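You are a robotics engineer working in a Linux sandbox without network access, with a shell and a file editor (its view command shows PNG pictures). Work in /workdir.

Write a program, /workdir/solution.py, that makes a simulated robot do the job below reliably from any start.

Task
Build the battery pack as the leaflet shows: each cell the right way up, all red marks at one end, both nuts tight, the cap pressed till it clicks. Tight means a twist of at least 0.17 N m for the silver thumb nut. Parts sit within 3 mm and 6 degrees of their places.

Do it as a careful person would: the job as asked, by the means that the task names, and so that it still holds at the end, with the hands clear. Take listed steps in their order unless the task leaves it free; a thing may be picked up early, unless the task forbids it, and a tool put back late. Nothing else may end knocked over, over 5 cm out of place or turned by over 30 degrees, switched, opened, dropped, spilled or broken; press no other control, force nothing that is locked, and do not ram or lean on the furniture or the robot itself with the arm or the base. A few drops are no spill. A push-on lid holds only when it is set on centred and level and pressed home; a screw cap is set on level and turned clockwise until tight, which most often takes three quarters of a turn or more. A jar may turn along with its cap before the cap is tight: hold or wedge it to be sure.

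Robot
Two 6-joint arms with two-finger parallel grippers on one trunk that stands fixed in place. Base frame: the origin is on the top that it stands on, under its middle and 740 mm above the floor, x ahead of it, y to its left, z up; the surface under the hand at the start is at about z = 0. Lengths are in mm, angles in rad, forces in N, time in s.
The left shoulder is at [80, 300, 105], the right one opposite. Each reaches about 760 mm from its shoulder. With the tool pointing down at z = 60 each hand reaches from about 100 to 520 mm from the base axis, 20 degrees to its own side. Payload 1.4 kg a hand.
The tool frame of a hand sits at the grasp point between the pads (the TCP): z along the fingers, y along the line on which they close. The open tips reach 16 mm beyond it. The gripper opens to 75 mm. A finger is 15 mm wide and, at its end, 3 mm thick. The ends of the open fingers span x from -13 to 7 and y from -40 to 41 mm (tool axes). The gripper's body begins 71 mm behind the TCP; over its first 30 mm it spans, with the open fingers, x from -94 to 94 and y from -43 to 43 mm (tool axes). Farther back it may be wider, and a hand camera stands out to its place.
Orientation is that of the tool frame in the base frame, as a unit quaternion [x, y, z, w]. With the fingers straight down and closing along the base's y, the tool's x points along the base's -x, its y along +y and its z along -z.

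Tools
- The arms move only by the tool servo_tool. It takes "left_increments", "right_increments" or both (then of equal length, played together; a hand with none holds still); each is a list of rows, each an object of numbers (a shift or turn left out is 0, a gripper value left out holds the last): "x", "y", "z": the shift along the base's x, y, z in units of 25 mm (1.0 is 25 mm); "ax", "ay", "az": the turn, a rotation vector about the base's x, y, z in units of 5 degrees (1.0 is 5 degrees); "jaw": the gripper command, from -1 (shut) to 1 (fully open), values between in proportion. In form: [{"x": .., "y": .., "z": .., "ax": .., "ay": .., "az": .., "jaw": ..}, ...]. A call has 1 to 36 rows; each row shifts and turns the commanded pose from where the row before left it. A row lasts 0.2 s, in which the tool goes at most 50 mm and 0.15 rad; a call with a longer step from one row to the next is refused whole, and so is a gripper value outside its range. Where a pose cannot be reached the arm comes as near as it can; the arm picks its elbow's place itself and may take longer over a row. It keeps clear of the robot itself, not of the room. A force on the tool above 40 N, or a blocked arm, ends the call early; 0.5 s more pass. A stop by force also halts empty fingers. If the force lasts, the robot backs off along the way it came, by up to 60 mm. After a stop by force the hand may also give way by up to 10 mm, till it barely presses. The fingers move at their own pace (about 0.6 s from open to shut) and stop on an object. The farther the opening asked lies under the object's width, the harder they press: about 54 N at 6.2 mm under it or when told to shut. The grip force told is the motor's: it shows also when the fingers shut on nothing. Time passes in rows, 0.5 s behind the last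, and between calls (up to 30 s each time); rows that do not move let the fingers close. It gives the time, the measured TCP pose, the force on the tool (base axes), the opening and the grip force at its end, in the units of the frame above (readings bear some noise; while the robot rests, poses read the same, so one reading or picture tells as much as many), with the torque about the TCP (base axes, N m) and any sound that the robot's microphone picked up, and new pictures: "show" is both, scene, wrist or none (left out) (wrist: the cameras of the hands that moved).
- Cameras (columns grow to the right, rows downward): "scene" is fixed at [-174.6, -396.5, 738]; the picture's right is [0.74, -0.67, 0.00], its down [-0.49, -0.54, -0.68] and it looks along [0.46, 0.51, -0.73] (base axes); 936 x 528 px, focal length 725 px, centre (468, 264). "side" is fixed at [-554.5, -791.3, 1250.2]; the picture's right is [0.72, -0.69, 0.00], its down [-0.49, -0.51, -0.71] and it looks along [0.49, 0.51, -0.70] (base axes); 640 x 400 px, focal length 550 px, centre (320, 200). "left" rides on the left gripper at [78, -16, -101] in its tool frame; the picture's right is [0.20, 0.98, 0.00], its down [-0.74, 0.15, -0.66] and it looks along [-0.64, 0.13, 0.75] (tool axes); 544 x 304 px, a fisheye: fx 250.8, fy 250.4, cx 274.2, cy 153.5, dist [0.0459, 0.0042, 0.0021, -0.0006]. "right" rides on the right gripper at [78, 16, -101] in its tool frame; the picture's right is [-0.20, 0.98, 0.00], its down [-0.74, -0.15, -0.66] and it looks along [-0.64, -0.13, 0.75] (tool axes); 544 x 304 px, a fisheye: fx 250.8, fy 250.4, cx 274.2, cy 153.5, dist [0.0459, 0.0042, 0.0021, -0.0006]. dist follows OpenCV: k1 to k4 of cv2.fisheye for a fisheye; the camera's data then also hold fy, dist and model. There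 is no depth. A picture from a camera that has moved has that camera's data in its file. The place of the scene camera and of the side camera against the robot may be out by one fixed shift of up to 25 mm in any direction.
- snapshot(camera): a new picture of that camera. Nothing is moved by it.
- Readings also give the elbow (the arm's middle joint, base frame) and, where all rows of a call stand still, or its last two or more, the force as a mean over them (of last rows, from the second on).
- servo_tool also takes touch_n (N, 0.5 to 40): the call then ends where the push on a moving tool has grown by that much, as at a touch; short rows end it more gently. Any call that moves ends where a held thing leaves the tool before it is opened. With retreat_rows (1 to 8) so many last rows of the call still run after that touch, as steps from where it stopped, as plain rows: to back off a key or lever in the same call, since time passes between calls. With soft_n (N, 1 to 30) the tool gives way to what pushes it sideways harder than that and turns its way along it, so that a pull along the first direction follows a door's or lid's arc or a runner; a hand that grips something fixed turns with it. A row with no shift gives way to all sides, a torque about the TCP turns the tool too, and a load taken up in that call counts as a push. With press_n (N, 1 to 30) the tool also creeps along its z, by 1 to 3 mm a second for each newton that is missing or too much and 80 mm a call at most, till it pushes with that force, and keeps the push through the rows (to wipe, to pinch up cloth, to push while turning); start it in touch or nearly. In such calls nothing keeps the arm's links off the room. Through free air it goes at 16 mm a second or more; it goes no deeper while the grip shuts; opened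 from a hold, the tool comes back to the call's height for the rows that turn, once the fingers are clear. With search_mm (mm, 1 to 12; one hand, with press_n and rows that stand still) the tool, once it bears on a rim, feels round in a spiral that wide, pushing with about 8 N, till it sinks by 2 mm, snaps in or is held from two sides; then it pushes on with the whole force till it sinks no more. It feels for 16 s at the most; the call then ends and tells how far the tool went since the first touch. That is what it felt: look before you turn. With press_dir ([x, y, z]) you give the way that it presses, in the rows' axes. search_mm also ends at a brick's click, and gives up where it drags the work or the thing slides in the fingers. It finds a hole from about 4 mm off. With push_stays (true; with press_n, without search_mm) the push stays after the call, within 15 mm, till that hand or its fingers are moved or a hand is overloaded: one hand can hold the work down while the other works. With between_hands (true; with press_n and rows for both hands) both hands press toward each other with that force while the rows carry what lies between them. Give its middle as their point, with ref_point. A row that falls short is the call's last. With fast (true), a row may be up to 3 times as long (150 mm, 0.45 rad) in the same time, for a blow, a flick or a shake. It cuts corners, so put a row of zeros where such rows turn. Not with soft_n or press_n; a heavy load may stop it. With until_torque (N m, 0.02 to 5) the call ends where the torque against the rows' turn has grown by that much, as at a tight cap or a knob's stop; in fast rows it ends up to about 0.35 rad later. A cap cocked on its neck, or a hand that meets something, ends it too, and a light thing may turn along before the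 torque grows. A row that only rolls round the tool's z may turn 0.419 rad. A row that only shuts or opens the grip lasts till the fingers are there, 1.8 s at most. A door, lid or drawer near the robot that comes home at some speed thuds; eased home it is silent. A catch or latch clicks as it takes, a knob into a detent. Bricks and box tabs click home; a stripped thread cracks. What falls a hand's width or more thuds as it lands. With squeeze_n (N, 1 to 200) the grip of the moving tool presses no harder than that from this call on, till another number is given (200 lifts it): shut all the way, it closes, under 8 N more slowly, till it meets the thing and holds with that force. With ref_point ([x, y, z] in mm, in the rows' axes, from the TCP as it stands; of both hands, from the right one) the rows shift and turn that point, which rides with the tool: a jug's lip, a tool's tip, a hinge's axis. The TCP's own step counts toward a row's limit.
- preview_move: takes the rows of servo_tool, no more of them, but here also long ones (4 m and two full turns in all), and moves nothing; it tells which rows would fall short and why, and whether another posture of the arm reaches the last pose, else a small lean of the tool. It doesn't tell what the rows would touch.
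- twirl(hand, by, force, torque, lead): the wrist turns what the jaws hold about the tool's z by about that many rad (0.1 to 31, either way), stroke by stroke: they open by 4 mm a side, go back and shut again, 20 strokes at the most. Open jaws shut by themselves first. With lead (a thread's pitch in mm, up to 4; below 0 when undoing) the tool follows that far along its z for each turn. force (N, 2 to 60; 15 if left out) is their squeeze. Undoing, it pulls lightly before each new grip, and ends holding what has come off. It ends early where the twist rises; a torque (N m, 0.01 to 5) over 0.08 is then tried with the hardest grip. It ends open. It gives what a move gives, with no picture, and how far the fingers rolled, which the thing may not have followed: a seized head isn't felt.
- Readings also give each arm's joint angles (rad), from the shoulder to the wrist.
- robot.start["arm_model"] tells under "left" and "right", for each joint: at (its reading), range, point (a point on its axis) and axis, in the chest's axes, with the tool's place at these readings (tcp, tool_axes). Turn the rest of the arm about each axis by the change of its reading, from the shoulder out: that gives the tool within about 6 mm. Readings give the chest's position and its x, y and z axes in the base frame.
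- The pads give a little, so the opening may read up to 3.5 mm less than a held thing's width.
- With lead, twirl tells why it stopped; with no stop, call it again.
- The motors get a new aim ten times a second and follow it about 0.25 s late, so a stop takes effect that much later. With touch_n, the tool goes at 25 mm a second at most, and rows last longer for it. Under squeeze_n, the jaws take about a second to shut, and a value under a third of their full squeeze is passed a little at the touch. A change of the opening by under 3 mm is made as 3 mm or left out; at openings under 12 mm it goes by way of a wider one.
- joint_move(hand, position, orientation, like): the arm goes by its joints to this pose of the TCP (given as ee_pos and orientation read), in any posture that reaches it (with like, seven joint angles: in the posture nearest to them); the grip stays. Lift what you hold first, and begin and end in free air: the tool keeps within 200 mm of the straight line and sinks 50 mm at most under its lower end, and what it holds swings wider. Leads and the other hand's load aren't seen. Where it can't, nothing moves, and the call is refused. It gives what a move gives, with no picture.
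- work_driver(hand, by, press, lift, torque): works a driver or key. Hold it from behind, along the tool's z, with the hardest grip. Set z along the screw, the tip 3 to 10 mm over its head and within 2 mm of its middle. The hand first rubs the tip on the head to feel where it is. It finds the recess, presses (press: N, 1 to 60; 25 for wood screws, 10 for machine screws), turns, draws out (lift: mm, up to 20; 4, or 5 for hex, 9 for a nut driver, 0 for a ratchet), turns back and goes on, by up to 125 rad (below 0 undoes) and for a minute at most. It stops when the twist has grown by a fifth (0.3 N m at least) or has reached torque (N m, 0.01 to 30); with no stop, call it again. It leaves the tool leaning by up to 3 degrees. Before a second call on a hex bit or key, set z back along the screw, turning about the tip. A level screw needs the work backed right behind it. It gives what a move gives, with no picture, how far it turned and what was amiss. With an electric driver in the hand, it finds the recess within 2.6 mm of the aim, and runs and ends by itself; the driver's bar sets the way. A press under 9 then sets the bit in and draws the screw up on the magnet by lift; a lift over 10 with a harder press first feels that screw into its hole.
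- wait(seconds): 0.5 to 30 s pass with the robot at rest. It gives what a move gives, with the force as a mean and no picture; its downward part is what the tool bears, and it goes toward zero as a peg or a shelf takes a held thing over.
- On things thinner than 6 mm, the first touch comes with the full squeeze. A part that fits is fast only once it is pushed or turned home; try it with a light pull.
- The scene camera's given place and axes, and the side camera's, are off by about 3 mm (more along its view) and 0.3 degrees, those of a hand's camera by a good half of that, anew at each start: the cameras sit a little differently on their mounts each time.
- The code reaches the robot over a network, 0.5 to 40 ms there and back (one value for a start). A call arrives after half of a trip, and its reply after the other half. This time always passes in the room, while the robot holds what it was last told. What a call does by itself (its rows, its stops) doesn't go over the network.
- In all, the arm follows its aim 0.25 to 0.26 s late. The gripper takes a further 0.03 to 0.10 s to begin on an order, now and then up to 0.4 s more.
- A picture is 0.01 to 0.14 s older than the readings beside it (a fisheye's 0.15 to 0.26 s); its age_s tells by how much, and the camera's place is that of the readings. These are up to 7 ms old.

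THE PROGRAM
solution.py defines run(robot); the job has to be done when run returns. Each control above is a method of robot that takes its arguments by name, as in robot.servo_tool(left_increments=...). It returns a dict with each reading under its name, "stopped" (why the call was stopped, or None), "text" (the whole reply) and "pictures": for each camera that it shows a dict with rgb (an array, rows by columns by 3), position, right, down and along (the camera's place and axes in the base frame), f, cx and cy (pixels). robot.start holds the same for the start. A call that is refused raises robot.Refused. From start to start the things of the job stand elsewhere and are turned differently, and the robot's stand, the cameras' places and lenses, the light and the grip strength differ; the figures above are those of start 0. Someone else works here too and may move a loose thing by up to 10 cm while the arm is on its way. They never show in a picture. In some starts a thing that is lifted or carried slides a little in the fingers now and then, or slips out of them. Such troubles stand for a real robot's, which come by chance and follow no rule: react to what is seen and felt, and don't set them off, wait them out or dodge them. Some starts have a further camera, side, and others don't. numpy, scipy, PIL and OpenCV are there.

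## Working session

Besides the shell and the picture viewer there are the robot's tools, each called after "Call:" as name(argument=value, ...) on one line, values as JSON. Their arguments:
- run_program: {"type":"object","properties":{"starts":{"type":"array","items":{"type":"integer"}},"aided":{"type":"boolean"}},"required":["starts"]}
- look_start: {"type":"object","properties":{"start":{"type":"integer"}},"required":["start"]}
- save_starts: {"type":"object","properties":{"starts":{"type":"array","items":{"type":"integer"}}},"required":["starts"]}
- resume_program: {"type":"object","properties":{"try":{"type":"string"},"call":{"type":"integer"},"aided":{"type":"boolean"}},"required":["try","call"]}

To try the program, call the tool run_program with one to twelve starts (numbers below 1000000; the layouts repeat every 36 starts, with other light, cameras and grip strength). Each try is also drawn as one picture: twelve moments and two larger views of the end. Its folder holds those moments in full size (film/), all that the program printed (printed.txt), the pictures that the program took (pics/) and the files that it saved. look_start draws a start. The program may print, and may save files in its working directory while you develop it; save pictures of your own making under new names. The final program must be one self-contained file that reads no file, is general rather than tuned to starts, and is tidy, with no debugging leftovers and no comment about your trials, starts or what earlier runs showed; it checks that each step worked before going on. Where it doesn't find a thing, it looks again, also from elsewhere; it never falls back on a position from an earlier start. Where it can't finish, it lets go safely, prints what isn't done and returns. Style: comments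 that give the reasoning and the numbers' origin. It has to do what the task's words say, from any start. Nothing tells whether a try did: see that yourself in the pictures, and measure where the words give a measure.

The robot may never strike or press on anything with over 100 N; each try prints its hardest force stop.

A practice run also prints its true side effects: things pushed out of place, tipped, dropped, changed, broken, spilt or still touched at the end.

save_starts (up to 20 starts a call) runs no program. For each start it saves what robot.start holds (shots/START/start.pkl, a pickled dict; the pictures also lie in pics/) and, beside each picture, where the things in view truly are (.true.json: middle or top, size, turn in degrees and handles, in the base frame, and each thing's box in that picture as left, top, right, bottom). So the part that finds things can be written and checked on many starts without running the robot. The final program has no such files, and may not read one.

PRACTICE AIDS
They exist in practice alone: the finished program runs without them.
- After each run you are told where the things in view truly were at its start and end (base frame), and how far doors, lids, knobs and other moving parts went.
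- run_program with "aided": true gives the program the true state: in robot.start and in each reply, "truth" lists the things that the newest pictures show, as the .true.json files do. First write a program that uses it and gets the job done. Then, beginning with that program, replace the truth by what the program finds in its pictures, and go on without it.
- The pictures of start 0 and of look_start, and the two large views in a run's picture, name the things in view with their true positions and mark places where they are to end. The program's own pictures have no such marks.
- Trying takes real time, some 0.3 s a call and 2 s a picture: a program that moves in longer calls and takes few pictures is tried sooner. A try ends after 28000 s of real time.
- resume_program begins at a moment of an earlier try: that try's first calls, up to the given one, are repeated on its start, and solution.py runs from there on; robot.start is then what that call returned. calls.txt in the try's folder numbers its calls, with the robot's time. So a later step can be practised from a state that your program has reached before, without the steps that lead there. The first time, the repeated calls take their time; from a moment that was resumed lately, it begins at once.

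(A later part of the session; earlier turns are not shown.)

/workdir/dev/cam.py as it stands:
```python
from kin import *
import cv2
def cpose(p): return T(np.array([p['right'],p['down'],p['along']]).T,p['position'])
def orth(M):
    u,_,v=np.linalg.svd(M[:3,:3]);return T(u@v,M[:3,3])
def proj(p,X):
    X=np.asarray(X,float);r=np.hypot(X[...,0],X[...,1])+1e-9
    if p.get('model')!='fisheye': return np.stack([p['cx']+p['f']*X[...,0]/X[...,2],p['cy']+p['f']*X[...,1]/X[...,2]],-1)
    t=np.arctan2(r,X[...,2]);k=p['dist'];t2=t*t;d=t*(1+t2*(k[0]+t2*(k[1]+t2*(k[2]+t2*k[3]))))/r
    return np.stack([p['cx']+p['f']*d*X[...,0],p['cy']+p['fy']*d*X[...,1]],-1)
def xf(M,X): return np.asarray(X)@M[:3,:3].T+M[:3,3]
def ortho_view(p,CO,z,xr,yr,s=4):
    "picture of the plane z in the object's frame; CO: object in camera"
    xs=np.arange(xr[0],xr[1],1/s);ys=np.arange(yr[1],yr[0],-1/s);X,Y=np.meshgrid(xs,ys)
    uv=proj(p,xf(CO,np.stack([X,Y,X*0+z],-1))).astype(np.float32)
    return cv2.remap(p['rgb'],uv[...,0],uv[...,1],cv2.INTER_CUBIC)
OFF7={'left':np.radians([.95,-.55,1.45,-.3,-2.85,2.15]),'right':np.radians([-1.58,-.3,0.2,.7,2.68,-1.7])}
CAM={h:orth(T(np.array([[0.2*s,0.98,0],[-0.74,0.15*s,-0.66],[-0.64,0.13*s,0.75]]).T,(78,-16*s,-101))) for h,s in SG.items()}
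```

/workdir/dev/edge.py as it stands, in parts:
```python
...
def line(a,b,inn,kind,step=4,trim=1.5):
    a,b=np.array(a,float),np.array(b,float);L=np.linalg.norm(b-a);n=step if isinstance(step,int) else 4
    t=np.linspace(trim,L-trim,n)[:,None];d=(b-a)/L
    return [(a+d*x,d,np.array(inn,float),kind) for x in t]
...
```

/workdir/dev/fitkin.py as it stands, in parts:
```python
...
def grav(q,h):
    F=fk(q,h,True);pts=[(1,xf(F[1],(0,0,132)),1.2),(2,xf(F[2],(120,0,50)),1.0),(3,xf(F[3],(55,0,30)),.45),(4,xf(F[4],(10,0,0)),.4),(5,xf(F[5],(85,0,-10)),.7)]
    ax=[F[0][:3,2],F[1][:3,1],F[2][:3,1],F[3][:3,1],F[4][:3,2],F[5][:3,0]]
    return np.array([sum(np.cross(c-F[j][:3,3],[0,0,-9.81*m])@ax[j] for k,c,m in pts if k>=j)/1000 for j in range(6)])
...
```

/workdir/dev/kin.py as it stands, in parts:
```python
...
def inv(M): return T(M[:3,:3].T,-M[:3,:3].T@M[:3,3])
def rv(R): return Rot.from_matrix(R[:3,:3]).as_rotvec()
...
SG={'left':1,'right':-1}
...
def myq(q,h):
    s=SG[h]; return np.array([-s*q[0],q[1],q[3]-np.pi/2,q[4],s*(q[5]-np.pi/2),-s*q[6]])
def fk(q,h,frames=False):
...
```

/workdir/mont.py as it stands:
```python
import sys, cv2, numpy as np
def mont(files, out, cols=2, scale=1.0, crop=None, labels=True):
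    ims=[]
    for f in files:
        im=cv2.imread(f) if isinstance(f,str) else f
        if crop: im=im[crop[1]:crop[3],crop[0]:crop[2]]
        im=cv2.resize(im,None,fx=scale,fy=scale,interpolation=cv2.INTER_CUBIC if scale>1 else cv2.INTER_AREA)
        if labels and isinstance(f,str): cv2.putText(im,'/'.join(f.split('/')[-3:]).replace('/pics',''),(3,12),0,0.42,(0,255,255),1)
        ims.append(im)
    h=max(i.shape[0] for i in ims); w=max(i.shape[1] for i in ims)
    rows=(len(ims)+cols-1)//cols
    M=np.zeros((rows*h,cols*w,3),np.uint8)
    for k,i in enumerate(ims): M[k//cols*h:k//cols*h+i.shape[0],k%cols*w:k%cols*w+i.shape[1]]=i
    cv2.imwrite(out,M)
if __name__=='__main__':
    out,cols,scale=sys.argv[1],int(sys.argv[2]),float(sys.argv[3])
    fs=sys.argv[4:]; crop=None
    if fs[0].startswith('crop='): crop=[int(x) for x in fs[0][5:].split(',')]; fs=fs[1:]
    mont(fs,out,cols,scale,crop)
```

Call:
run_program(starts=[7,0])

```text
start 7: the program ran to its end; ended at 122 s after 107 calls; force stops 0; side effects: none; picture: runs/008_start7/film.png
truly, at the start (base frame, mm): cell case middle [259.0, 17.0, 51.0], turned -85.0 degrees; teal cell middle [455.0, 335.0, 33.0], turned 29.0 degrees; teal cell middle [329.0, 242.0, 39.0], turned -88.0 degrees; teal cell middle [218.0, 335.0, 15.0], turned -82.0 degrees; teal cell middle [225.0, 290.0, 15.0], turned -82.0 degrees; teal cell middle [330.0, 197.0, 39.0], turned -88.0 degrees; teal cell middle [332.0, 152.0, 39.0], turned -88.0 degrees; teal cell middle [231.0, 243.0, 15.0], turned -82.0 degrees; teal cell middle [237.0, 201.0, 15.0], turned -82.0 degrees; yellow side panel middle [394.0, 171.0, 31.0], turned -105.0 degrees; yellow side panel middle [432.0, 161.0, 31.0], turned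 -105.0 degrees; white cell frame middle [111.0, -99.0, 5.0], turned 77.0 degrees; red contact plate middle [118.0, 99.0, 6.0], turned 0.0 degrees; blue bridge plate middle [387.0, 33.0, 6.0], turned -98.0 degrees; black contact plate middle [48.0, 146.0, 6.0], turned 102.0 degrees; green balance board middle [389.0, -200.0, 17.0], turned -173.0 degrees
truly, at the end (base frame, mm): cell case middle [259.0, 17.0, 51.0], turned -85.0 degrees; teal cell middle [455.0, 335.0, 33.0], turned 29.0 degrees; teal cell middle [329.0, 242.0, 39.0], turned -88.0 degrees; teal cell middle [218.0, 335.0, 15.0], turned -82.0 degrees; teal cell middle [225.0, 290.0, 15.0], turned -82.0 degrees; teal cell middle [330.0, 197.0, 39.0], turned -88.0 degrees; teal cell middle [332.0, 152.0, 39.0], turned -88.0 degrees; teal cell middle [231.0, 243.0, 15.0], turned -82.0 degrees; teal cell middle [237.0, 201.0, 15.0], turned -82.0 degrees; yellow side panel middle [394.0, 171.0, 31.0], turned -105.0 degrees; yellow side panel middle [432.0, 161.0, 31.0], turned -105.0 degrees; white cell frame middle [111.0, -99.0, 5.0], turned 77.0 degrees; red contact plate middle [118.0, 99.0, 6.0], turned 0.0 degrees; blue bridge plate middle [387.0, 33.0, 6.0], turned -98.0 degrees; black contact plate middle [48.0, 146.0, 6.0], turned 102.0 degrees; green balance board middle [389.0, -200.0, 17.0], turned -173.0 degrees

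start 0: the program ran to its end; ended at 124 s after 107 calls; force stops 0; side effects: none; picture: runs/008_start0/film.png
truly, at the start (base frame, mm): cell case middle [363.0, -66.0, 51.0], turned 156.0 degrees; teal cell middle [263.0, 347.0, 33.0], turned 28.0 degrees; teal cell middle [308.0, 136.0, 39.0], turned -90.0 degrees; teal cell middle [200.0, 256.0, 15.0], turned -86.0 degrees; teal cell middle [203.0, 211.0, 15.0], turned -86.0 degrees; teal cell middle [308.0, 91.0, 39.0], turned -90.0 degrees; teal cell middle [308.0, 46.0, 39.0], turned -90.0 degrees; teal cell middle [206.0, 164.0, 15.0], turned -86.0 degrees; teal cell middle [209.0, 121.0, 15.0], turned -86.0 degrees; yellow side panel middle [401.0, 248.0, 31.0], turned -83.0 degrees; yellow side panel middle [440.0, 253.0, 31.0], turned -83.0 degrees; white cell frame middle [177.0, -175.0, 5.0], turned -97.0 degrees; red contact plate middle [484.0, -59.0, 6.0], turned -120.0 degrees; blue bridge plate middle [464.0, 29.0, 6.0], turned 177.0 degrees; black contact plate middle [385.0, 151.0, 6.0], turned 66.0 degrees; green balance board middle [156.0, 8.0, 10.0], turned 11.0 degrees
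truly, at the end (base frame, mm): cell case middle [363.0, -66.0, 51.0], turned 156.0 degrees; teal cell middle [263.0, 347.0, 33.0], turned 28.0 degrees; teal cell middle [308.0, 136.0, 39.0], turned -90.0 degrees; teal cell middle [200.0, 256.0, 15.0], turned -86.0 degrees; teal cell middle [203.0, 211.0, 15.0], turned -86.0 degrees; teal cell middle [308.0, 91.0, 39.0], turned -90.0 degrees; teal cell middle [308.0, 46.0, 39.0], turned -90.0 degrees; teal cell middle [206.0, 164.0, 15.0], turned -86.0 degrees; teal cell middle [209.0, 121.0, 15.0], turned -86.0 degrees; yellow side panel middle [401.0, 248.0, 31.0], turned -83.0 degrees; yellow side panel middle [440.0, 253.0, 31.0], turned -83.0 degrees; white cell frame middle [177.0, -175.0, 5.0], turned -97.0 degrees; red contact plate middle [484.0, -59.0, 6.0], turned -120.0 degrees; blue bridge plate middle [464.0, 29.0, 6.0], turned 177.0 degrees; black contact plate middle [385.0, 151.0, 6.0], turned 66.0 degrees; green balance board middle [156.0, 8.0, 10.0], turned 11.0 degrees
```

```bash
cd /workdir; python3 -c "import matplotlib" ; cat > dev/plot.py <<'E'
import cv2,numpy as np
def plot(series,w=400,h=240,title='',line=False):
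    im=np.full((h,w,3),255,np.uint8);X=np.concatenate([np.asarray(s[0],float) for s in series]);Y=np.concatenate([np.asarray(s[1],float) for s in series])
    x0,x1,y0,y1=X.min(),X.max()+1e-9,Y.min(),Y.max()+1e-9
    f=lambda x,y:(int(10+(x-x0)/(x1-x0)*(w-20)),int(h-10-(y-y0)/(y1-y0)*(h-30)))
    cv2.line(im,f(x0,0),f(x1,0),(200,200,200));cv2.line(im,f(0,y0),f(0,y1),(200,200,200))
    for s,c in zip(series,[(255,0,0),(0,0,255),(0,150,0),(0,0,0),(200,0,200),(0,160,255)]*3):
        P=[f(x,y) for x,y in zip(*s)]
        for i,p in enumerate(P):
            cv2.circle(im,p,2,c,-1)
            if line and i: cv2.line(im,P[i-1],p,c)
    cv2.putText(im,f'{title} x{x0:.2f}..{x1:.2f} y{y0:.2f}..{y1:.2f}',(3,12),0,.4,(0,0,0));return im
E
python3 - <<'E'
import sys,pickle;sys.path[:0]=['/workdir/dev','/workdir']
from kin import *;from plot import *;from mont import mont
ims=[]
for run in('008_start7','008_start0'):
  L=pickle.load(open(f'runs/{run}/fr.pkl','rb'))
  for h in SG:
    tag=np.array([l[0] for l in L]);C=np.degrees([l[1][h] for l in L]);Q=np.degrees([l[2][h] for l in L]);E=Q-C
    print(run,h,'first',E[0],E[2])
    for t in('stair','rand0','rand1','dither'): print('  ',t,'mean',E[tag==t].mean(0),'sd',E[tag==t].std(0))
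    if run=='008_start7' and h=='left':
        m=tag=='stair'
        ims+=[plot([(C[m,j]-C[0,j],Q[m,j]-C[0,j])],260,200,f'j{j}',True) for j in range(6)]
        d=C[1:]-Q[:-1]
        ims+=[plot([(d[tag[1:]==t,j],E[1:][tag[1:]==t,j]) for t in('rand0','rand1','dither')],260,200,f'j{j}') for j in range(6)]
mont(ims,'v/a.png',6,1)
E
```

```text
008_start7 left first [-0.08  0.64 -0.6   0.24 -0.25  0.12] [-0.1   0.67 -0.49  0.33 -0.26  0.09]
   stair mean [-0.06 -0.03  0.13 -0.04  0.01 -0.06] sd [0.15 0.25 0.24 0.2  0.22 0.2 ]
   rand0 mean [ 0.1  -0.2   0.18 -0.07 -0.03  0.02] sd [0.21 0.27 0.26 0.21 0.18 0.19]
   rand1 mean [ 0.06 -0.01  0.06 -0.02 -0.03  0.03] sd [0.18 0.31 0.25 0.18 0.22 0.24]
   dither mean [ 0.18 -0.04 -0.08  0.09 -0.05  0.15] sd [0.12 0.15 0.24 0.16 0.16 0.17]
008_start7 right first [-0.21  0.1   0.02  0.06  0.06 -0.2 ] [-0.2   0.12 -0.01  0.06  0.08 -0.3 ]
   stair mean [ 0.01  0.02  0.03  0.06 -0.01  0.05] sd [0.15 0.18 0.21 0.12 0.16 0.17]
   rand0 mean [-0.04 -0.03  0.03  0.08  0.05  0.  ] sd [0.13 0.25 0.21 0.23 0.21 0.16]
   rand1 mean [-0.05  0.04 -0.01  0.04 -0.08  0.  ] sd [0.2  0.24 0.2  0.21 0.27 0.19]
   dither mean [ 0.04 -0.19  0.26 -0.08 -0.13  0.01] sd [0.14 0.16 0.24 0.19 0.11 0.16]
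008_start0 left first [ 0.17  0.22  0.02 -0.08 -0.3   0.24] [ 0.06  0.21  0.04 -0.07 -0.16  0.16]
   stair mean [-0.05  0.06 -0.01  0.02  0.04 -0.01] sd [0.17 0.22 0.14 0.19 0.17 0.1 ]
   rand0 mean [ 0.12 -0.04 -0.    0.1  -0.01  0.06] sd [0.17 0.29 0.23 0.27 0.17 0.13]
   rand1 mean [ 0.13  0.03  0.02  0.03 -0.13  0.14] sd [0.19 0.23 0.26 0.21 0.2  0.15]
   dither mean [ 0.21 -0.03 -0.15  0.2  -0.16  0.17] sd [0.11 0.14 0.22 0.19 0.13 0.12]
008_start0 right first [-0.06  0.33 -0.18  0.03  0.14 -0.04] [-0.13  0.32 -0.18  0.03  0.16 -0.11]
   stair mean [ 0.05 -0.02  0.22 -0.13 -0.01 -0.02] sd [0.12 0.19 0.16 0.19 0.12 0.13]
   rand0 mean [-0.   -0.11  0.22 -0.09 -0.06  0.02] sd [0.18 0.24 0.25 0.25 0.17 0.15]
   rand1 mean [-0.03  0.06  0.07 -0.05 -0.15  0.03] sd [0.17 0.3  0.25 0.22 0.23 0.16]
   dither mean [ 0.05 -0.24  0.31 -0.13 -0.18  0.05] sd [0.1  0.15 0.21 0.11 0.11 0.15]Traceback (most recent call last):
  File "<string>", line 1, in <module>
    import matplotlib
ModuleNotFoundError: No module named 'matplotlib'
```

View /workdir/v/a.png

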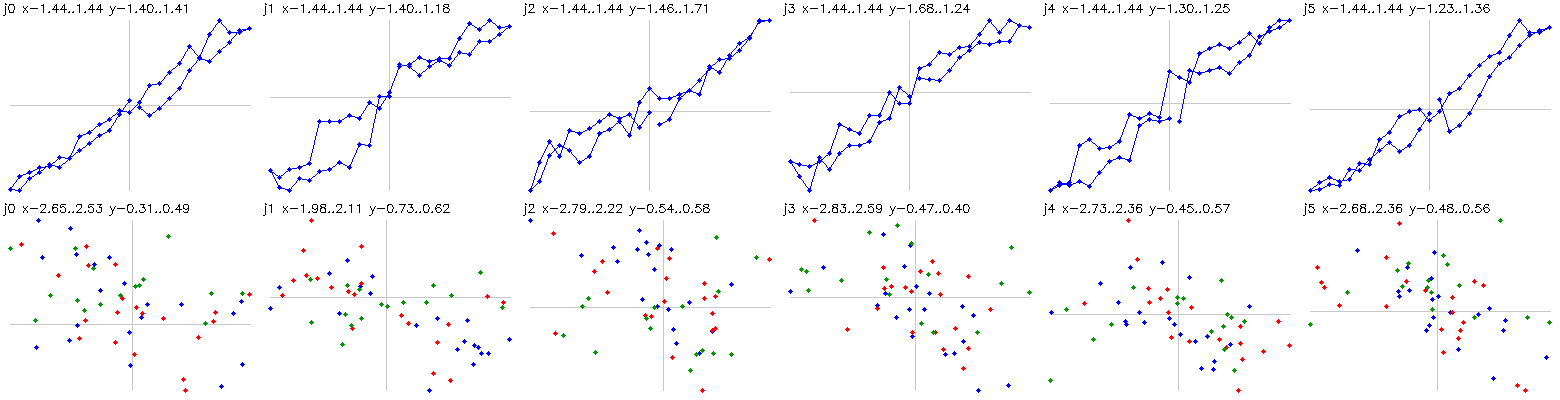

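```bash
cd /workdir; python3 - <<'E'
import sys,pickle;sys.path[:0]=['/workdir/dev','/workdir']
from kin import *;from plot import *;from mont import mont
ims=[]
for run in('008_start7','008_start0'):
  L=pickle.load(open(f'runs/{run}/fr.pkl','rb'))
  for h in SG:
    tag=np.array([l[0] for l in L]);C=[fk(l[1][h],h) for l in L];Q=[fk(l[2][h],h) for l in L]
    E=np.array([np.r_[q[:3,3]-c[:3,3],np.degrees(rv(q@inv(c)))] for c,q in zip(C,Q)])
    print(run,h,'first',E[0],E[1],E[2])
    for t in('stair','rand0','rand1','dither'): print('  ',t,'mean',E[tag==t].mean(0),'sd',E[tag==t].std(0))
    if h=='left':
        m=tag=='stair';X=np.array([np.r_[q[:3,3]-C[0][:3,3],np.degrees(rv(q@inv(C[0])))] for q in Q]);Y=np.array([np.r_[q[:3,3]-C[0][:3,3],np.degrees(rv(q@inv(C[0])))] for q in C])
        ims+=[plot([(Y[m,j],X[m,j])],260,200,f'c{j}',True) for j in range(6)]
mont(ims,'v/a.png',6,1)
log=pickle.load(open('runs/007_start0/log.pkl','rb'));r=log[3][1]
print(r['text']);print({k:v for k,v in r['pictures']['left'].items() if k!='rgb'})
E
```

```text
008_start7 left first [ 1.7  -1.2  -0.5  -0.2   0.3  -0.26] [ 0.9  -1.3  -1.2  -0.2   0.52 -0.26] [ 0.9  -1.3  -1.2  -0.2   0.52 -0.26]
   stair mean [-0.37 -0.3  -0.46 -0.    0.06  0.  ] sd [0.67 1.24 1.11 0.23 0.31 0.13]
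   rand0 mean [-0.53  0.5   0.13 -0.03 -0.07  0.07] sd [0.86 1.07 1.58 0.16 0.37 0.17]
   rand1 mean [-0.13  0.26 -0.22 -0.02  0.03  0.02] sd [1.06 1.25 1.25 0.21 0.33 0.22]
   dither mean [-0.04  0.95  0.59 -0.01 -0.03  0.02] sd [0.6  0.52 0.58 0.14 0.11 0.13]
008_start7 right first [-0.2  -1.1  -0.6  -0.    0.18 -0.  ] [-0.1  -1.1  -0.6  -0.01  0.18  0.11] [-0.1  -1.1  -0.6  -0.01  0.18  0.11]
   stair mean [-0.34  0.06 -0.25 -0.    0.1  -0.04] sd [0.81 0.86 1.25 0.14 0.3  0.1 ]
   rand0 mean [-0.44 -0.1  -0.05  0.04  0.08 -0.03] sd [0.67 0.69 1.48 0.2  0.34 0.15]
   rand1 mean [-0.04 -0.51 -0.17 -0.08  0.06 -0.07] sd [0.74 0.91 1.13 0.23 0.26 0.21]
   dither mean [-0.81 -0.2  -0.24 -0.12 -0.01 -0.01] sd [0.5  0.74 0.92 0.08 0.12 0.09]
008_start0 left first [ 0.4   0.2  -1.2  -0.21  0.18 -0.14] [ 0.3   0.   -1.2  -0.1   0.18 -0.13] [ 0.3   0.   -1.2  -0.1   0.18 -0.13]
   stair mean [-0.03 -0.15 -0.31  0.05  0.08 -0.03] sd [0.46 1.14 1.05 0.17 0.31 0.18]
   rand0 mean [-0.4   0.68  0.17  0.01  0.06  0.06] sd [0.95 0.75 1.14 0.16 0.39 0.18]
   rand1 mean [-0.16  0.42 -0.26 -0.09  0.09 -0.05] sd [0.62 0.99 1.25 0.2  0.28 0.24]
   dither mean [-0.21  0.82  0.81 -0.11  0.02  0.01] sd [0.45 0.52 0.72 0.11 0.11 0.07]
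008_start0 right first [ 0.8   0.1  -0.8   0.11  0.18  0.01] [ 0.8  -0.3  -0.8   0.11  0.18  0.01] [ 0.8  -0.3  -0.8   0.11  0.18  0.01]
   stair mean [-0.33  0.18 -0.9  -0.02  0.07  0.06] sd [0.71 0.69 0.97 0.12 0.32 0.08]
   rand0 mean [-0.5  -0.18 -0.47 -0.05  0.02 -0.03] sd [0.87 0.94 1.62 0.16 0.36 0.18]
   rand1 mean [ 0.02 -0.55 -0.66 -0.14  0.08 -0.09] sd [0.98 0.76 1.17 0.22 0.31 0.2 ]
   dither mean [-0.8  -0.25 -0.19 -0.15 -0.08 -0.04] sd [0.67 0.61 0.47 0.1  0.08 0.11]
t: 6.6
left_ee_pos: [338.6, 320.1, 232.1]
left_orientation: [0.789, -0.505, 0.326, 0.127]
left_contact_force: [1.7, 0.9, 0.6]
left_moment: [0.0, -0.02, -0.02]
left_gripper_width: 0.0
left_grip_force: 41.2
left_joint angles: [-0.604, -0.096, 0.0, 1.765, 1.452, 0.857, 1.407]
left_elbow: [56.1, 296.9, 368.1]
right_ee_pos: [353.9, -270.4, 231.8]
right_orientation: [0.874, -0.336, 0.295, 0.189]
right_contact_force: [0.2, 1.0, -0.2]
right_moment: [0.03, -0.06, 0.0]
right_gripper_width: 0.0
right_grip_force: 41.0
right_joint angles: [0.6, -0.099, 0.0, 1.772, 1.44, 2.286, -1.817]
right_elbow: [55.0, -304.0, 368.0]
left joints allow a turn about the tool's z of: [3.665, -0.524]
right joints allow a turn about the tool's z of: [4.189, -0.175]
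chest position: [0.0, -0.2, 105.2]
chest axes: [[1.0, 0.0, 0.0], [0.0, 1.0, 0.0], [0.0, 0.0, 1.0]]
{'position': array([335.2, 325. , 360.2]), 'right': array([-0.81, -0.59,  0.  ]), 'down': array([-0.59,  0.81,  0.  ]), 'along': array([-0.01, -0.  , -1.  ]), 'f': 250.8, 'cx': 274.2, 'cy': 153.5, 'fy': 250.4, 'dist': array([ 0.05,  0.  ,  0.  , -0.  ]), 'model': 'fisheye', 'age_s': 0.215}
```

View /workdir/v/a.png

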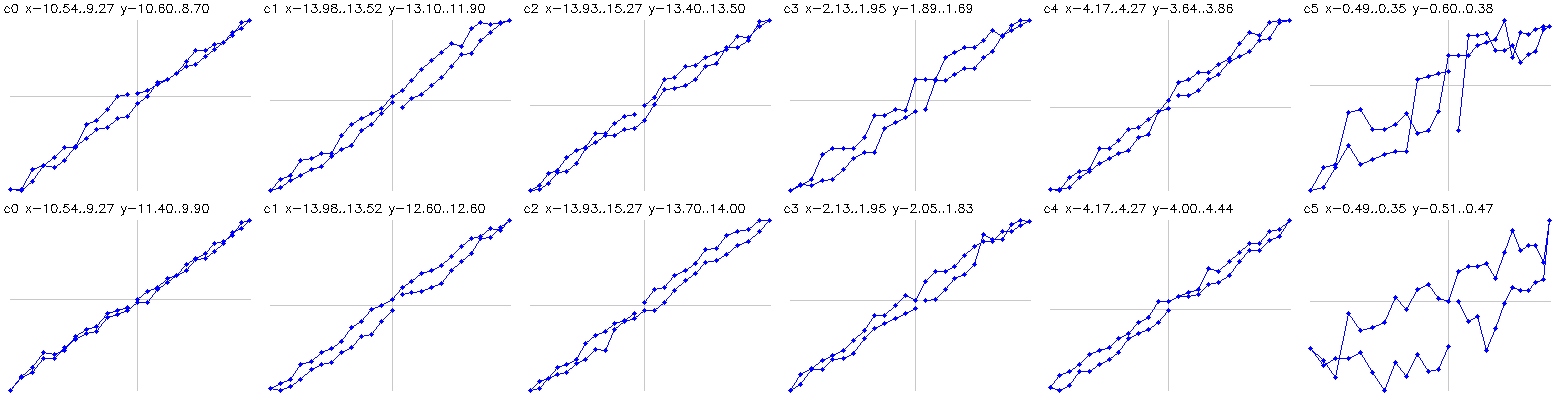

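```bash
cd /workdir; mkdir -p src
cat > src/10_geometry.py <<'E'
import itertools

import cv2
import numpy as np
from scipy.optimize import least_squares
from scipy.spatial import ConvexHull, cKDTree
from scipy.spatial.transform import Rotation

RNG = np.random.default_rng(0)
DEG = np.pi / 180
HANDS = ("left", "right")
SIDE = {"left": 1, "right": -1}
OTHER = {"left": "right", "right": "left"}


# ------------------------------------------------------------------ poses
# A pose is a 4 x 4 matrix, in mm. A twist is a shift and a rotation vector.

def rot(vector):
    return cv2.Rodrigues(np.asarray(vector, float))[0]


def rotvec(M):
    return Rotation.from_matrix(M[:3, :3]).as_rotvec()


def pose(R=np.eye(3), p=(0, 0, 0)):
    M = np.eye(4)
    M[:3, :3], M[:3, 3] = R, p
    return M


def shift(x=0, y=0, z=0):
    return pose(p=(x, y, z))


def turn(x=0, y=0, z=0):
    return pose(rot((x, y, z)))


def inv(M):
    return pose(M[:3, :3].T, -M[:3, :3].T @ M[:3, 3])


def carry(M, points):
    return np.asarray(points) @ M[:3, :3].T + M[:3, 3]


def exp(twist):
    return pose(rot(twist[3:]), twist[:3])


def log(M):
    return np.r_[M[:3, 3], rotvec(M)]


def skew(v):
    return np.array([[0, -v[2], v[1]], [v[2], 0, -v[0]], [-v[1], v[0], 0]])


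def adjoint(M):
    """Takes a small twist in the axes of M to those that M is given in."""
    A = np.zeros((6, 6))
    A[:3, :3] = A[3:, 3:] = M[:3, :3]
    A[:3, 3:] = skew(M[:3, 3]) @ M[:3, :3]
    return A


def blend(A, B, t):
    return pose(rot(t * rotvec(B @ inv(A))) @ A[:3, :3], A[:3, 3] + t * (B[:3, 3] - A[:3, 3]))


def unit(v):
    return v / (np.linalg.norm(v, axis=-1, keepdims=True) + 1e-12)


def heading(M):
    return np.arctan2(M[1, 0], M[0, 0])


def tilt(M):
    return np.arccos(np.clip(M[2, 2], -1, 1))


def grid(*axes):
    return np.stack(np.meshgrid(*axes, indexing="ij"), -1).reshape(-1, len(axes)).astype(float)


# -------------------------------------------------------------- kinematics
# Link lengths and joint ranges are those of robot.start["arm_model"]. The
# joints are base, shoulder, elbow, wrist pitch, wrist yaw and roll.

Q_LOW = np.array([-2.5, -1.536, -1.536, -1.536, -1.536, -2.06])
Q_HIGH = np.array([2.5, 2.06, 1.483, 1.536, 1.536, 2.06])
JOINT_AXIS = (2, 1, 1, 1, 2, 0)
LINK_SHIFT = ((0, 0, 0), (20, 0, 0), (0, 0, 264), (245, 0, 60), (74, 0, 0), (0, 0, 0))
TOOL = pose(rot((0, np.pi / 2, 0)), (166.3, 0, -44))
DOWN = turn(y=np.pi)


def arm_base(hand):
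    return np.array([60, 300 * SIDE[hand], 105.0])


def link_poses(q, hand):
    """The six links' poses and, last, the tool's."""
    M, out = pose(p=arm_base(hand)), []
    for angle, axis, step in zip(q, JOINT_AXIS, LINK_SHIFT):
        M = M @ pose(rot(np.eye(3)[axis] * angle), step)
        out.append(M)
    return out + [M @ TOOL]


def fk(q, hand):
    return link_poses(q, hand)[-1]


def ik(M, hand):
    """Joints for one tool pose or a stack of them, elbow up; NaN out of reach."""
    R = M[..., :3, :3]
    wrist = M[..., :3, 3] - R @ np.array([44, 0, 166.3]) - arm_base(hand)
    base = np.arctan2(wrist[..., 1], wrist[..., 0])
    c, s = np.cos(base), np.sin(base)
    ahead = c * R[..., 0, 2] + s * R[..., 1, 2]
    yaw = np.arcsin(np.clip(c * R[..., 1, 2] - s * R[..., 0, 2], -1, 1))
    pitch = (np.arctan2(-R[..., 2, 2], ahead) + np.pi / 2) % (2 * np.pi) - np.pi / 2
    u = np.hypot(wrist[..., 0], wrist[..., 1]) - 20 - 74 * np.cos(pitch)
    v = wrist[..., 2] + 74 * np.sin(pitch)
    upper, fore = 264, np.hypot(245, 60)
    cosine = (u * u + v * v - upper ** 2 - fore ** 2) / (2 * upper * fore)
    bend = np.arccos(np.where(np.abs(cosine) < 0.985, cosine, np.nan))
    shoulder = np.arctan2(u, v) - np.arctan2(fore * np.sin(bend), upper + fore * np.cos(bend))
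    elbow = bend - np.arctan2(245, 60)
    up = np.stack([c * np.sin(pitch), s * np.sin(pitch), np.cos(pitch)], -1)
    roll = np.arctan2((up * R[..., :, 1]).sum(-1), -(up * R[..., :, 0]).sum(-1))
    return np.stack([base, shoulder, elbow, pitch - shoulder - elbow, yaw, roll], -1)


def joint_room(q):
    """How far the nearest joint stop is, in rad; negative if there is no such posture."""
    return np.nan_to_num(np.minimum(q - Q_LOW, Q_HIGH - q).min(-1), nan=-1)


def joint_twists(q, hand):
    """The twist of the tool, in its own axes, for a unit turn of each joint."""
    *links, tool = link_poses(q, hand)
    return np.stack([adjoint(inv(tool) @ L)[:, 3 + axis] for L, axis in zip(links, JOINT_AXIS)], 1)


# Rough centres of mass (mm, link axes) and masses (kg): they only give the sag its shape.
LINK_MASSES = ((1, (0, 0, 132), 1.2), (2, (120, 0, 50), 1.0), (3, (55, 0, 30), 0.45),
               (4, (10, 0, 0), 0.4), (5, (85, 0, -10), 0.7))


def gravity_torques(q, hand):
    links, torque = link_poses(q, hand), np.zeros(6)
    for k, centre, mass in LINK_MASSES:
        at = carry(links[k], centre)
        for j in range(1, k + 1):
            arm, axis = at - links[j][:3, 3], links[j][:3, JOINT_AXIS[j]]
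            torque[j] += 0.00981 * mass * (arm[0] * axis[1] - arm[1] * axis[0])
    return torque


def read_pose(reply, hand):
    return pose(Rotation.from_quat(reply[hand + "_orientation"]).as_matrix(), reply[hand + "_ee_pos"])

E
cat > build.py <<'E'
import glob,sys,shutil
src=''.join(open(f).read().rstrip('\n')+'\n\n\n' for f in sorted(glob.glob('/workdir/src/*.py'))).rstrip('\n')+'\n'
open('/workdir/dev/lib.py','w').write(src)
if len(sys.argv)>1:
    if sys.argv[1]=='final': open('/workdir/solution.py','w').write(src)
    else: open('/workdir/solution.py','w').write(src+'\n\n'+''.join(open(f).read()+'\n' for f in sys.argv[1:]))
print(src.count('\n'),'lines')
E
python3 build.py; python3 - <<'E'
import sys,pickle;sys.path[:0]=['/workdir/dev','/workdir']
import kin,lib,numpy as np,fitkin
for i in range(5):
    q=np.random.uniform(kin.LO,kin.HI)*.6
    print(np.abs(kin.fk(q,'left')-lib.fk(q,'left')).max(),np.abs(lib.ik(lib.fk(q,'right'),'right')-q).max(),np.abs(fitkin.grav(q,'left')-lib.gravity_torques(q,'left')).max())
log=pickle.load(open('runs/007_start0/log.pkl','rb'))
np.set_printoptions(precision=5)
print({k:v for k,v in log[3][1]['pictures']['left'].items() if k!='rgb'})
for i in range(2,8):
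    r=log[i][1];p=r['pictures']['left'];C=lib.pose(np.array([p['right'],p['down'],p['along']]).T,p['position'])
    print(lib.log(lib.inv(lib.read_pose(r,'left'))@C),np.degrees(lib.ik(lib.read_pose(r,'left'),'left')-kin.myq(r['left_joint angles'],'left')).round(2))
print(log[0][1].keys())
for s in range(12):
    log=pickle.load(open(f'runs/007_start{s}/log.pkl','rb'));r=log[0][1];print(s,r['chest position'],r['left_ee_pos'],r['right_ee_pos'],[np.median(log[i][1]['pictures'][h]['rgb'][:140].reshape(-1,3),0) for h in('left','right') for i in (2,6)])
E
```

```text
166 lines
6.245004513516506e-17 7.494005416219807e-16 1.7763568394002505e-15
1.1102230246251565e-16 9.853229343548264e-16 1.7763568394002505e-15
1.3877787807814457e-16 3.3306690738754696e-16 3.552713678800501e-15
5.551115123125783e-17 4.440892098500626e-16 1.7763568394002505e-15
5.551115123125783e-17 1.3322676295501878e-15 4.440892098500626e-16
{'position': array([335.2, 325. , 360.2]), 'right': array([-0.8057, -0.5923,  0.0047]), 'down': array([-0.5923,  0.8057,  0.0026]), 'along': array([-0.0054, -0.0006, -1.    ]), 'f': 250.8, 'cx': 274.2, 'cy': 153.5, 'fy': 250.4, 'dist': array([ 0.0459,  0.0042,  0.0021, -0.0006]), 'model': 'fisheye', 'age_s': 0.215}
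[  77.51539  -15.80706 -100.33021   -0.60077   -0.48868    1.30405] [-0.06 -0.05  0.02  0.04  0.03 -0.04]
[  77.89142  -15.75846 -100.64679   -0.60107   -0.48821    1.30424] [ 0.02 -0.08  0.09 -0.11 -0.05  0.01]
[  77.3352   -15.42588 -100.56759   -0.60088   -0.48706    1.30568] [ 0.07 -0.07  0.13 -0.09 -0.02 -0.16]
[  78.06937  -15.9664  -100.01829   -0.60081   -0.48815    1.30409] [ 0.02  0.08 -0.07  0.06  0.01  0.01]
[  77.89532  -16.13669 -100.4646    -0.59959   -0.48845    1.30345] [-0.02  0.07 -0.16  0.13  0.03  0.08]
[  77.12423  -15.67256 -100.89828   -0.59915   -0.48921    1.30377] [-0.02  0.05 -0.   -0.03  0.01  0.08]
dict_keys(['stopped', 'text', 't', 'left_ee_pos', 'left_orientation', 'left_contact_force', 'left_moment', 'left_gripper_width', 'left_grip_force', 'left_joint angles', 'left_elbow', 'right_ee_pos', 'right_orientation', 'right_contact_force', 'right_moment', 'right_gripper_width', 'right_grip_force', 'right_joint angles', 'right_elbow', 'chest position', 'chest axes', 'pictures', 'arm_model'])
0 [0.0, -0.2, 105.2] [398.3, 297.2, 115.7] [398.0, -297.4, 120.6] [array([136., 133., 131.]), array([117., 111.,  98.]), array([117., 111., 103.]), array([118., 113., 104.])]
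1 [-0.0, -0.0, 105.0] [398.4, 296.9, 113.8] [398.1, -297.9, 119.6] [array([153., 153., 148.]), array([134., 120., 108.]), array([106., 102.,  94.]), array([130., 122., 113.])]
2 [0.1, 0.2, 105.1] [397.0, 297.1, 117.3] [397.3, -297.1, 121.9] [array([228., 219., 208.]), array([172., 158., 141.]), array([132., 125., 113.]), array([125., 119., 107.])]
3 [-0.0, -0.2, 105.1] [398.8, 297.0, 114.9] [397.4, -296.8, 121.4] [array([254., 253., 248.]), array([236., 205., 186.]), array([140., 134., 124.]), array([157., 151., 138.])]
4 [-0.0, -0.0, 105.2] [396.8, 296.8, 112.7] [398.0, -297.2, 119.1] [array([151., 148., 146.]), array([130., 118., 102.]), array([112., 103.,  96.]), array([117., 105.,  97.])]
5 [0.2, -0.1, 105.0] [394.7, 296.4, 114.1] [398.0, -296.9, 120.4] [array([127., 121., 113.]), array([127., 120., 103.]), array([121., 119., 112.]), array([127., 121., 107.])]
6 [0.1, 0.1, 104.9] [397.4, 296.9, 113.0] [398.1, -296.9, 119.6] [array([140., 133., 125.]), array([141., 134., 118.]), array([117., 115., 110.]), array([127., 125., 112.])]
7 [0.1, -0.0, 105.0] [397.3, 297.1, 114.0] [398.4, -297.6, 120.6] [array([159., 148., 136.]), array([131., 117.,  96.]), array([118., 112.,  96.]), array([121., 117., 105.])]
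8 [-0.1, -0.1, 105.0] [187.7, 627.4, 112.5] [397.9, -297.6, 119.8] [array([145., 144., 135.]), array([125., 119., 108.]), array([174., 155., 137.]), array([144., 128., 114.])]
9 [-0.2, -0.0, 105.0] [396.3, 297.1, 114.0] [397.8, -297.1, 121.4] [array([127., 129., 127.]), array([124., 124., 113.]), array([ 98., 102., 100.]), array([114., 120., 114.])]
10 [0.0, 0.1, 105.1] [398.0, 297.1, 112.7] [397.5, -298.5, 119.1] [array([153., 157., 148.]), array([137., 142., 123.]), array([116., 112., 102.]), array([131., 129., 117.])]
11 [0.1, -0.0, 105.0] [394.9, 297.2, 114.1] [398.4, -297.2, 120.9] [array([160., 156., 148.]), array([154., 138., 117.]), array([142., 128., 100.]), array([120., 106.,  91.])]
```

```bash
cd /workdir; python3 - <<'E'
import pickle,sys,cv2
sys.path.insert(0,'/workdir')
from mont import mont
ims=[]
for s,L in((3,((2,'left'),(5,'left'),(7,'left'),(4,'right'))),(2,((2,'left'),(5,'left'),(7,'left'),(4,'right'))),(11,((2,'left'),(5,'left'),(7,'left'),(4,'right')))):
  log=pickle.load(open(f'runs/007_start{s}/log.pkl','rb'))
  for i,h in L:
    im=log[i][1]['pictures'][h]['rgb'][:,:,::-1].copy();cv2.putText(im,f's{s} {i} {h}',(3,298),0,.5,(0,255,255));ims.append(im)
mont(ims,'v/a.png',4,.75)
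E
```

```text
(no output)
```

View /workdir/v/a.png

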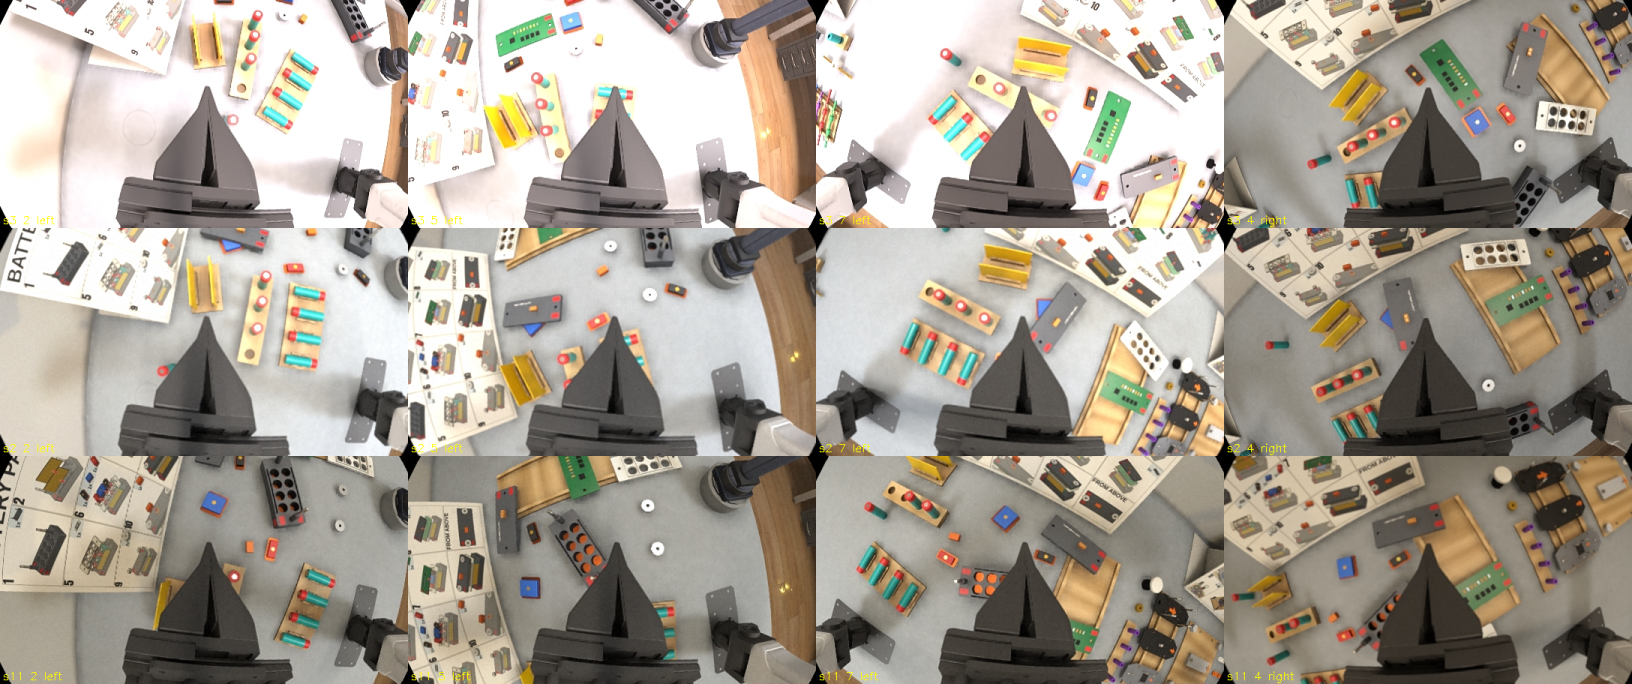

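```bash
cd /workdir; python3 - <<'E'
import pickle,sys,cv2,numpy as np
sys.path.insert(0,'/workdir')
from mont import mont
for s in range(12):
  log=pickle.load(open(f'runs/007_start{s}/log.pkl','rb'))
  for h in('left','right'):
    print(s,h[0],' '.join('%3d/%3d'%(log[i][1]['pictures'][h]['rgb'].mean(),log[i][1]['pictures'][h]['rgb'][270:290,220:330].mean()) for i in [0]+list(range(2,12))))
ims=[]
for s in range(36):
    d=pickle.load(open(f'shots/{s}/start.pkl','rb'))
    ims+=[d['pictures'][h]['rgb'][:,:,::-1].copy() for h in('left','right')]
mont(ims,'v/a.png',12,.25)
log=pickle.load(open(f'runs/005_start7/log.pkl','rb'))
print(' '.join('%3d/%3d'%(p['rgb'].mean(),p['rgb'][280:300,220:330].mean()) for t,r in log for h,p in r['pictures'].items() if h=='left'))
E
```

```text
0 l  95/ 46 113/ 28  97/ 24 103/ 22  90/ 28  99/ 41  99/ 21 104/ 23 106/ 25  95/ 24 111/ 31
0 r  91/ 59  99/ 27 108/ 30 108/ 29  92/ 23 100/ 29  98/ 30 100/ 37 102/ 38 102/ 39 121/ 56
1 l 107/ 55 125/ 31 103/ 24  94/ 18 113/ 38 114/ 50 107/ 21 116/ 24 100/ 20  98/ 24 122/ 34
1 r  84/ 60  90/ 21 115/ 31 113/ 30  96/ 25 106/ 32  94/ 29  96/ 36 113/ 44 115/ 45 106/ 49
2 l 158/ 52 185/ 46 163/ 44 172/ 42 163/ 52 157/ 63 174/ 40 178/ 40 187/ 42 166/ 43 166/ 48
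2 r 108/ 37 106/ 22 120/ 26 118/ 24 102/ 21 106/ 18 114/ 27 111/ 31 120/ 36 113/ 35 114/ 44
3 l 191/ 82 208/ 64 201/ 62 210/ 55 199/ 76 191/ 92 204/ 48 194/ 43 213/ 49 199/ 48 208/ 64
3 r 129/ 47 121/ 24 147/ 32 135/ 28 133/ 29 127/ 27 115/ 27 121/ 35 131/ 42 123/ 43 136/ 63
4 l 110/ 33 121/ 28 111/ 27 112/ 22 110/ 32 108/ 46 103/ 20 124/ 25 122/ 25 112/ 27 121/ 36
4 r  93/ 36  96/ 19 110/ 23 108/ 21 103/ 21  96/ 19 102/ 23 101/ 29 117/ 42 105/ 36 117/ 53
5 l  99/ 36 105/ 22  91/ 21 106/ 21 111/ 28 112/ 41 106/ 20 115/ 22 109/ 21 111/ 27 113/ 32
5 r 101/ 37 106/ 22 130/ 29 121/ 23 105/ 22 105/ 22 100/ 20 105/ 28 126/ 38 111/ 33 114/ 43
6 l 115/ 57 116/ 31 123/ 35 122/ 27 122/ 38 113/ 41 125/ 25 121/ 26 136/ 29 131/ 31 134/ 34
6 r  92/ 31 108/ 21 118/ 23 109/ 19  89/ 18 100/ 20 106/ 23 104/ 29 102/ 28 101/ 30 102/ 40
7 l 116/ 50 128/ 30 120/ 32 106/ 23 119/ 36 112/ 45 120/ 23 111/ 19 124/ 23 106/ 23 127/ 35
7 r  92/ 46  95/ 20 111/ 24 100/ 19 111/ 22 101/ 18 113/ 30 106/ 34 120/ 42 122/ 38 113/ 44
8 l 106/ 37 120/ 24 113/ 28 102/ 23  95/ 23 104/ 32  99/ 20 112/ 25 117/ 24 112/ 29 116/ 37
8 r 115/ 66 142/ 30 125/ 31 125/ 33 108/ 26 111/ 28  98/ 31 117/ 46 122/ 46 129/ 52 127/ 54
9 l  86/ 26 108/ 22  97/ 21 114/ 20 104/ 29 108/ 41 121/ 20 100/ 14 103/ 14 111/ 19 110/ 23
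9 r  93/ 49  93/ 19 103/ 23 102/ 23  88/ 22  97/ 24  97/ 25  97/ 31 114/ 38  97/ 29 110/ 45
10 l 131/ 71 127/ 33 130/ 36 140/ 34 127/ 40 119/ 48 136/ 32 128/ 32 130/ 33 125/ 35 143/ 44
10 r  96/ 37  95/ 17 109/ 21 126/ 24 109/ 21 104/ 17 110/ 26 115/ 35 125/ 41 116/ 38 128/ 53
11 l 122/ 38 130/ 40 130/ 41 127/ 37 120/ 42 127/ 59 129/ 41 129/ 41 140/ 41 123/ 46 140/ 57
11 r  91/ 40 103/ 18 111/ 22 111/ 21 102/ 18  95/ 18 103/ 23 104/ 29 100/ 32 105/ 37 119/ 46
116/ 37 102/ 37 105/ 37  97/ 30 106/ 38 103/ 29 101/ 29 101/ 28 108/ 30 112/ 37 113/ 38 112/ 42  94/ 32 100/ 35 108/ 39 100/ 36  92/ 32  95/ 33  87/ 29 105/ 35 105/ 34 101/ 40 104/ 45 117/ 49 118/ 45 104/ 41 102/ 40 111/ 42 103/ 39 106/ 39 107/ 35 124/ 39 111/ 31 120/ 30 115/ 42 105/ 49 102/ 37
```

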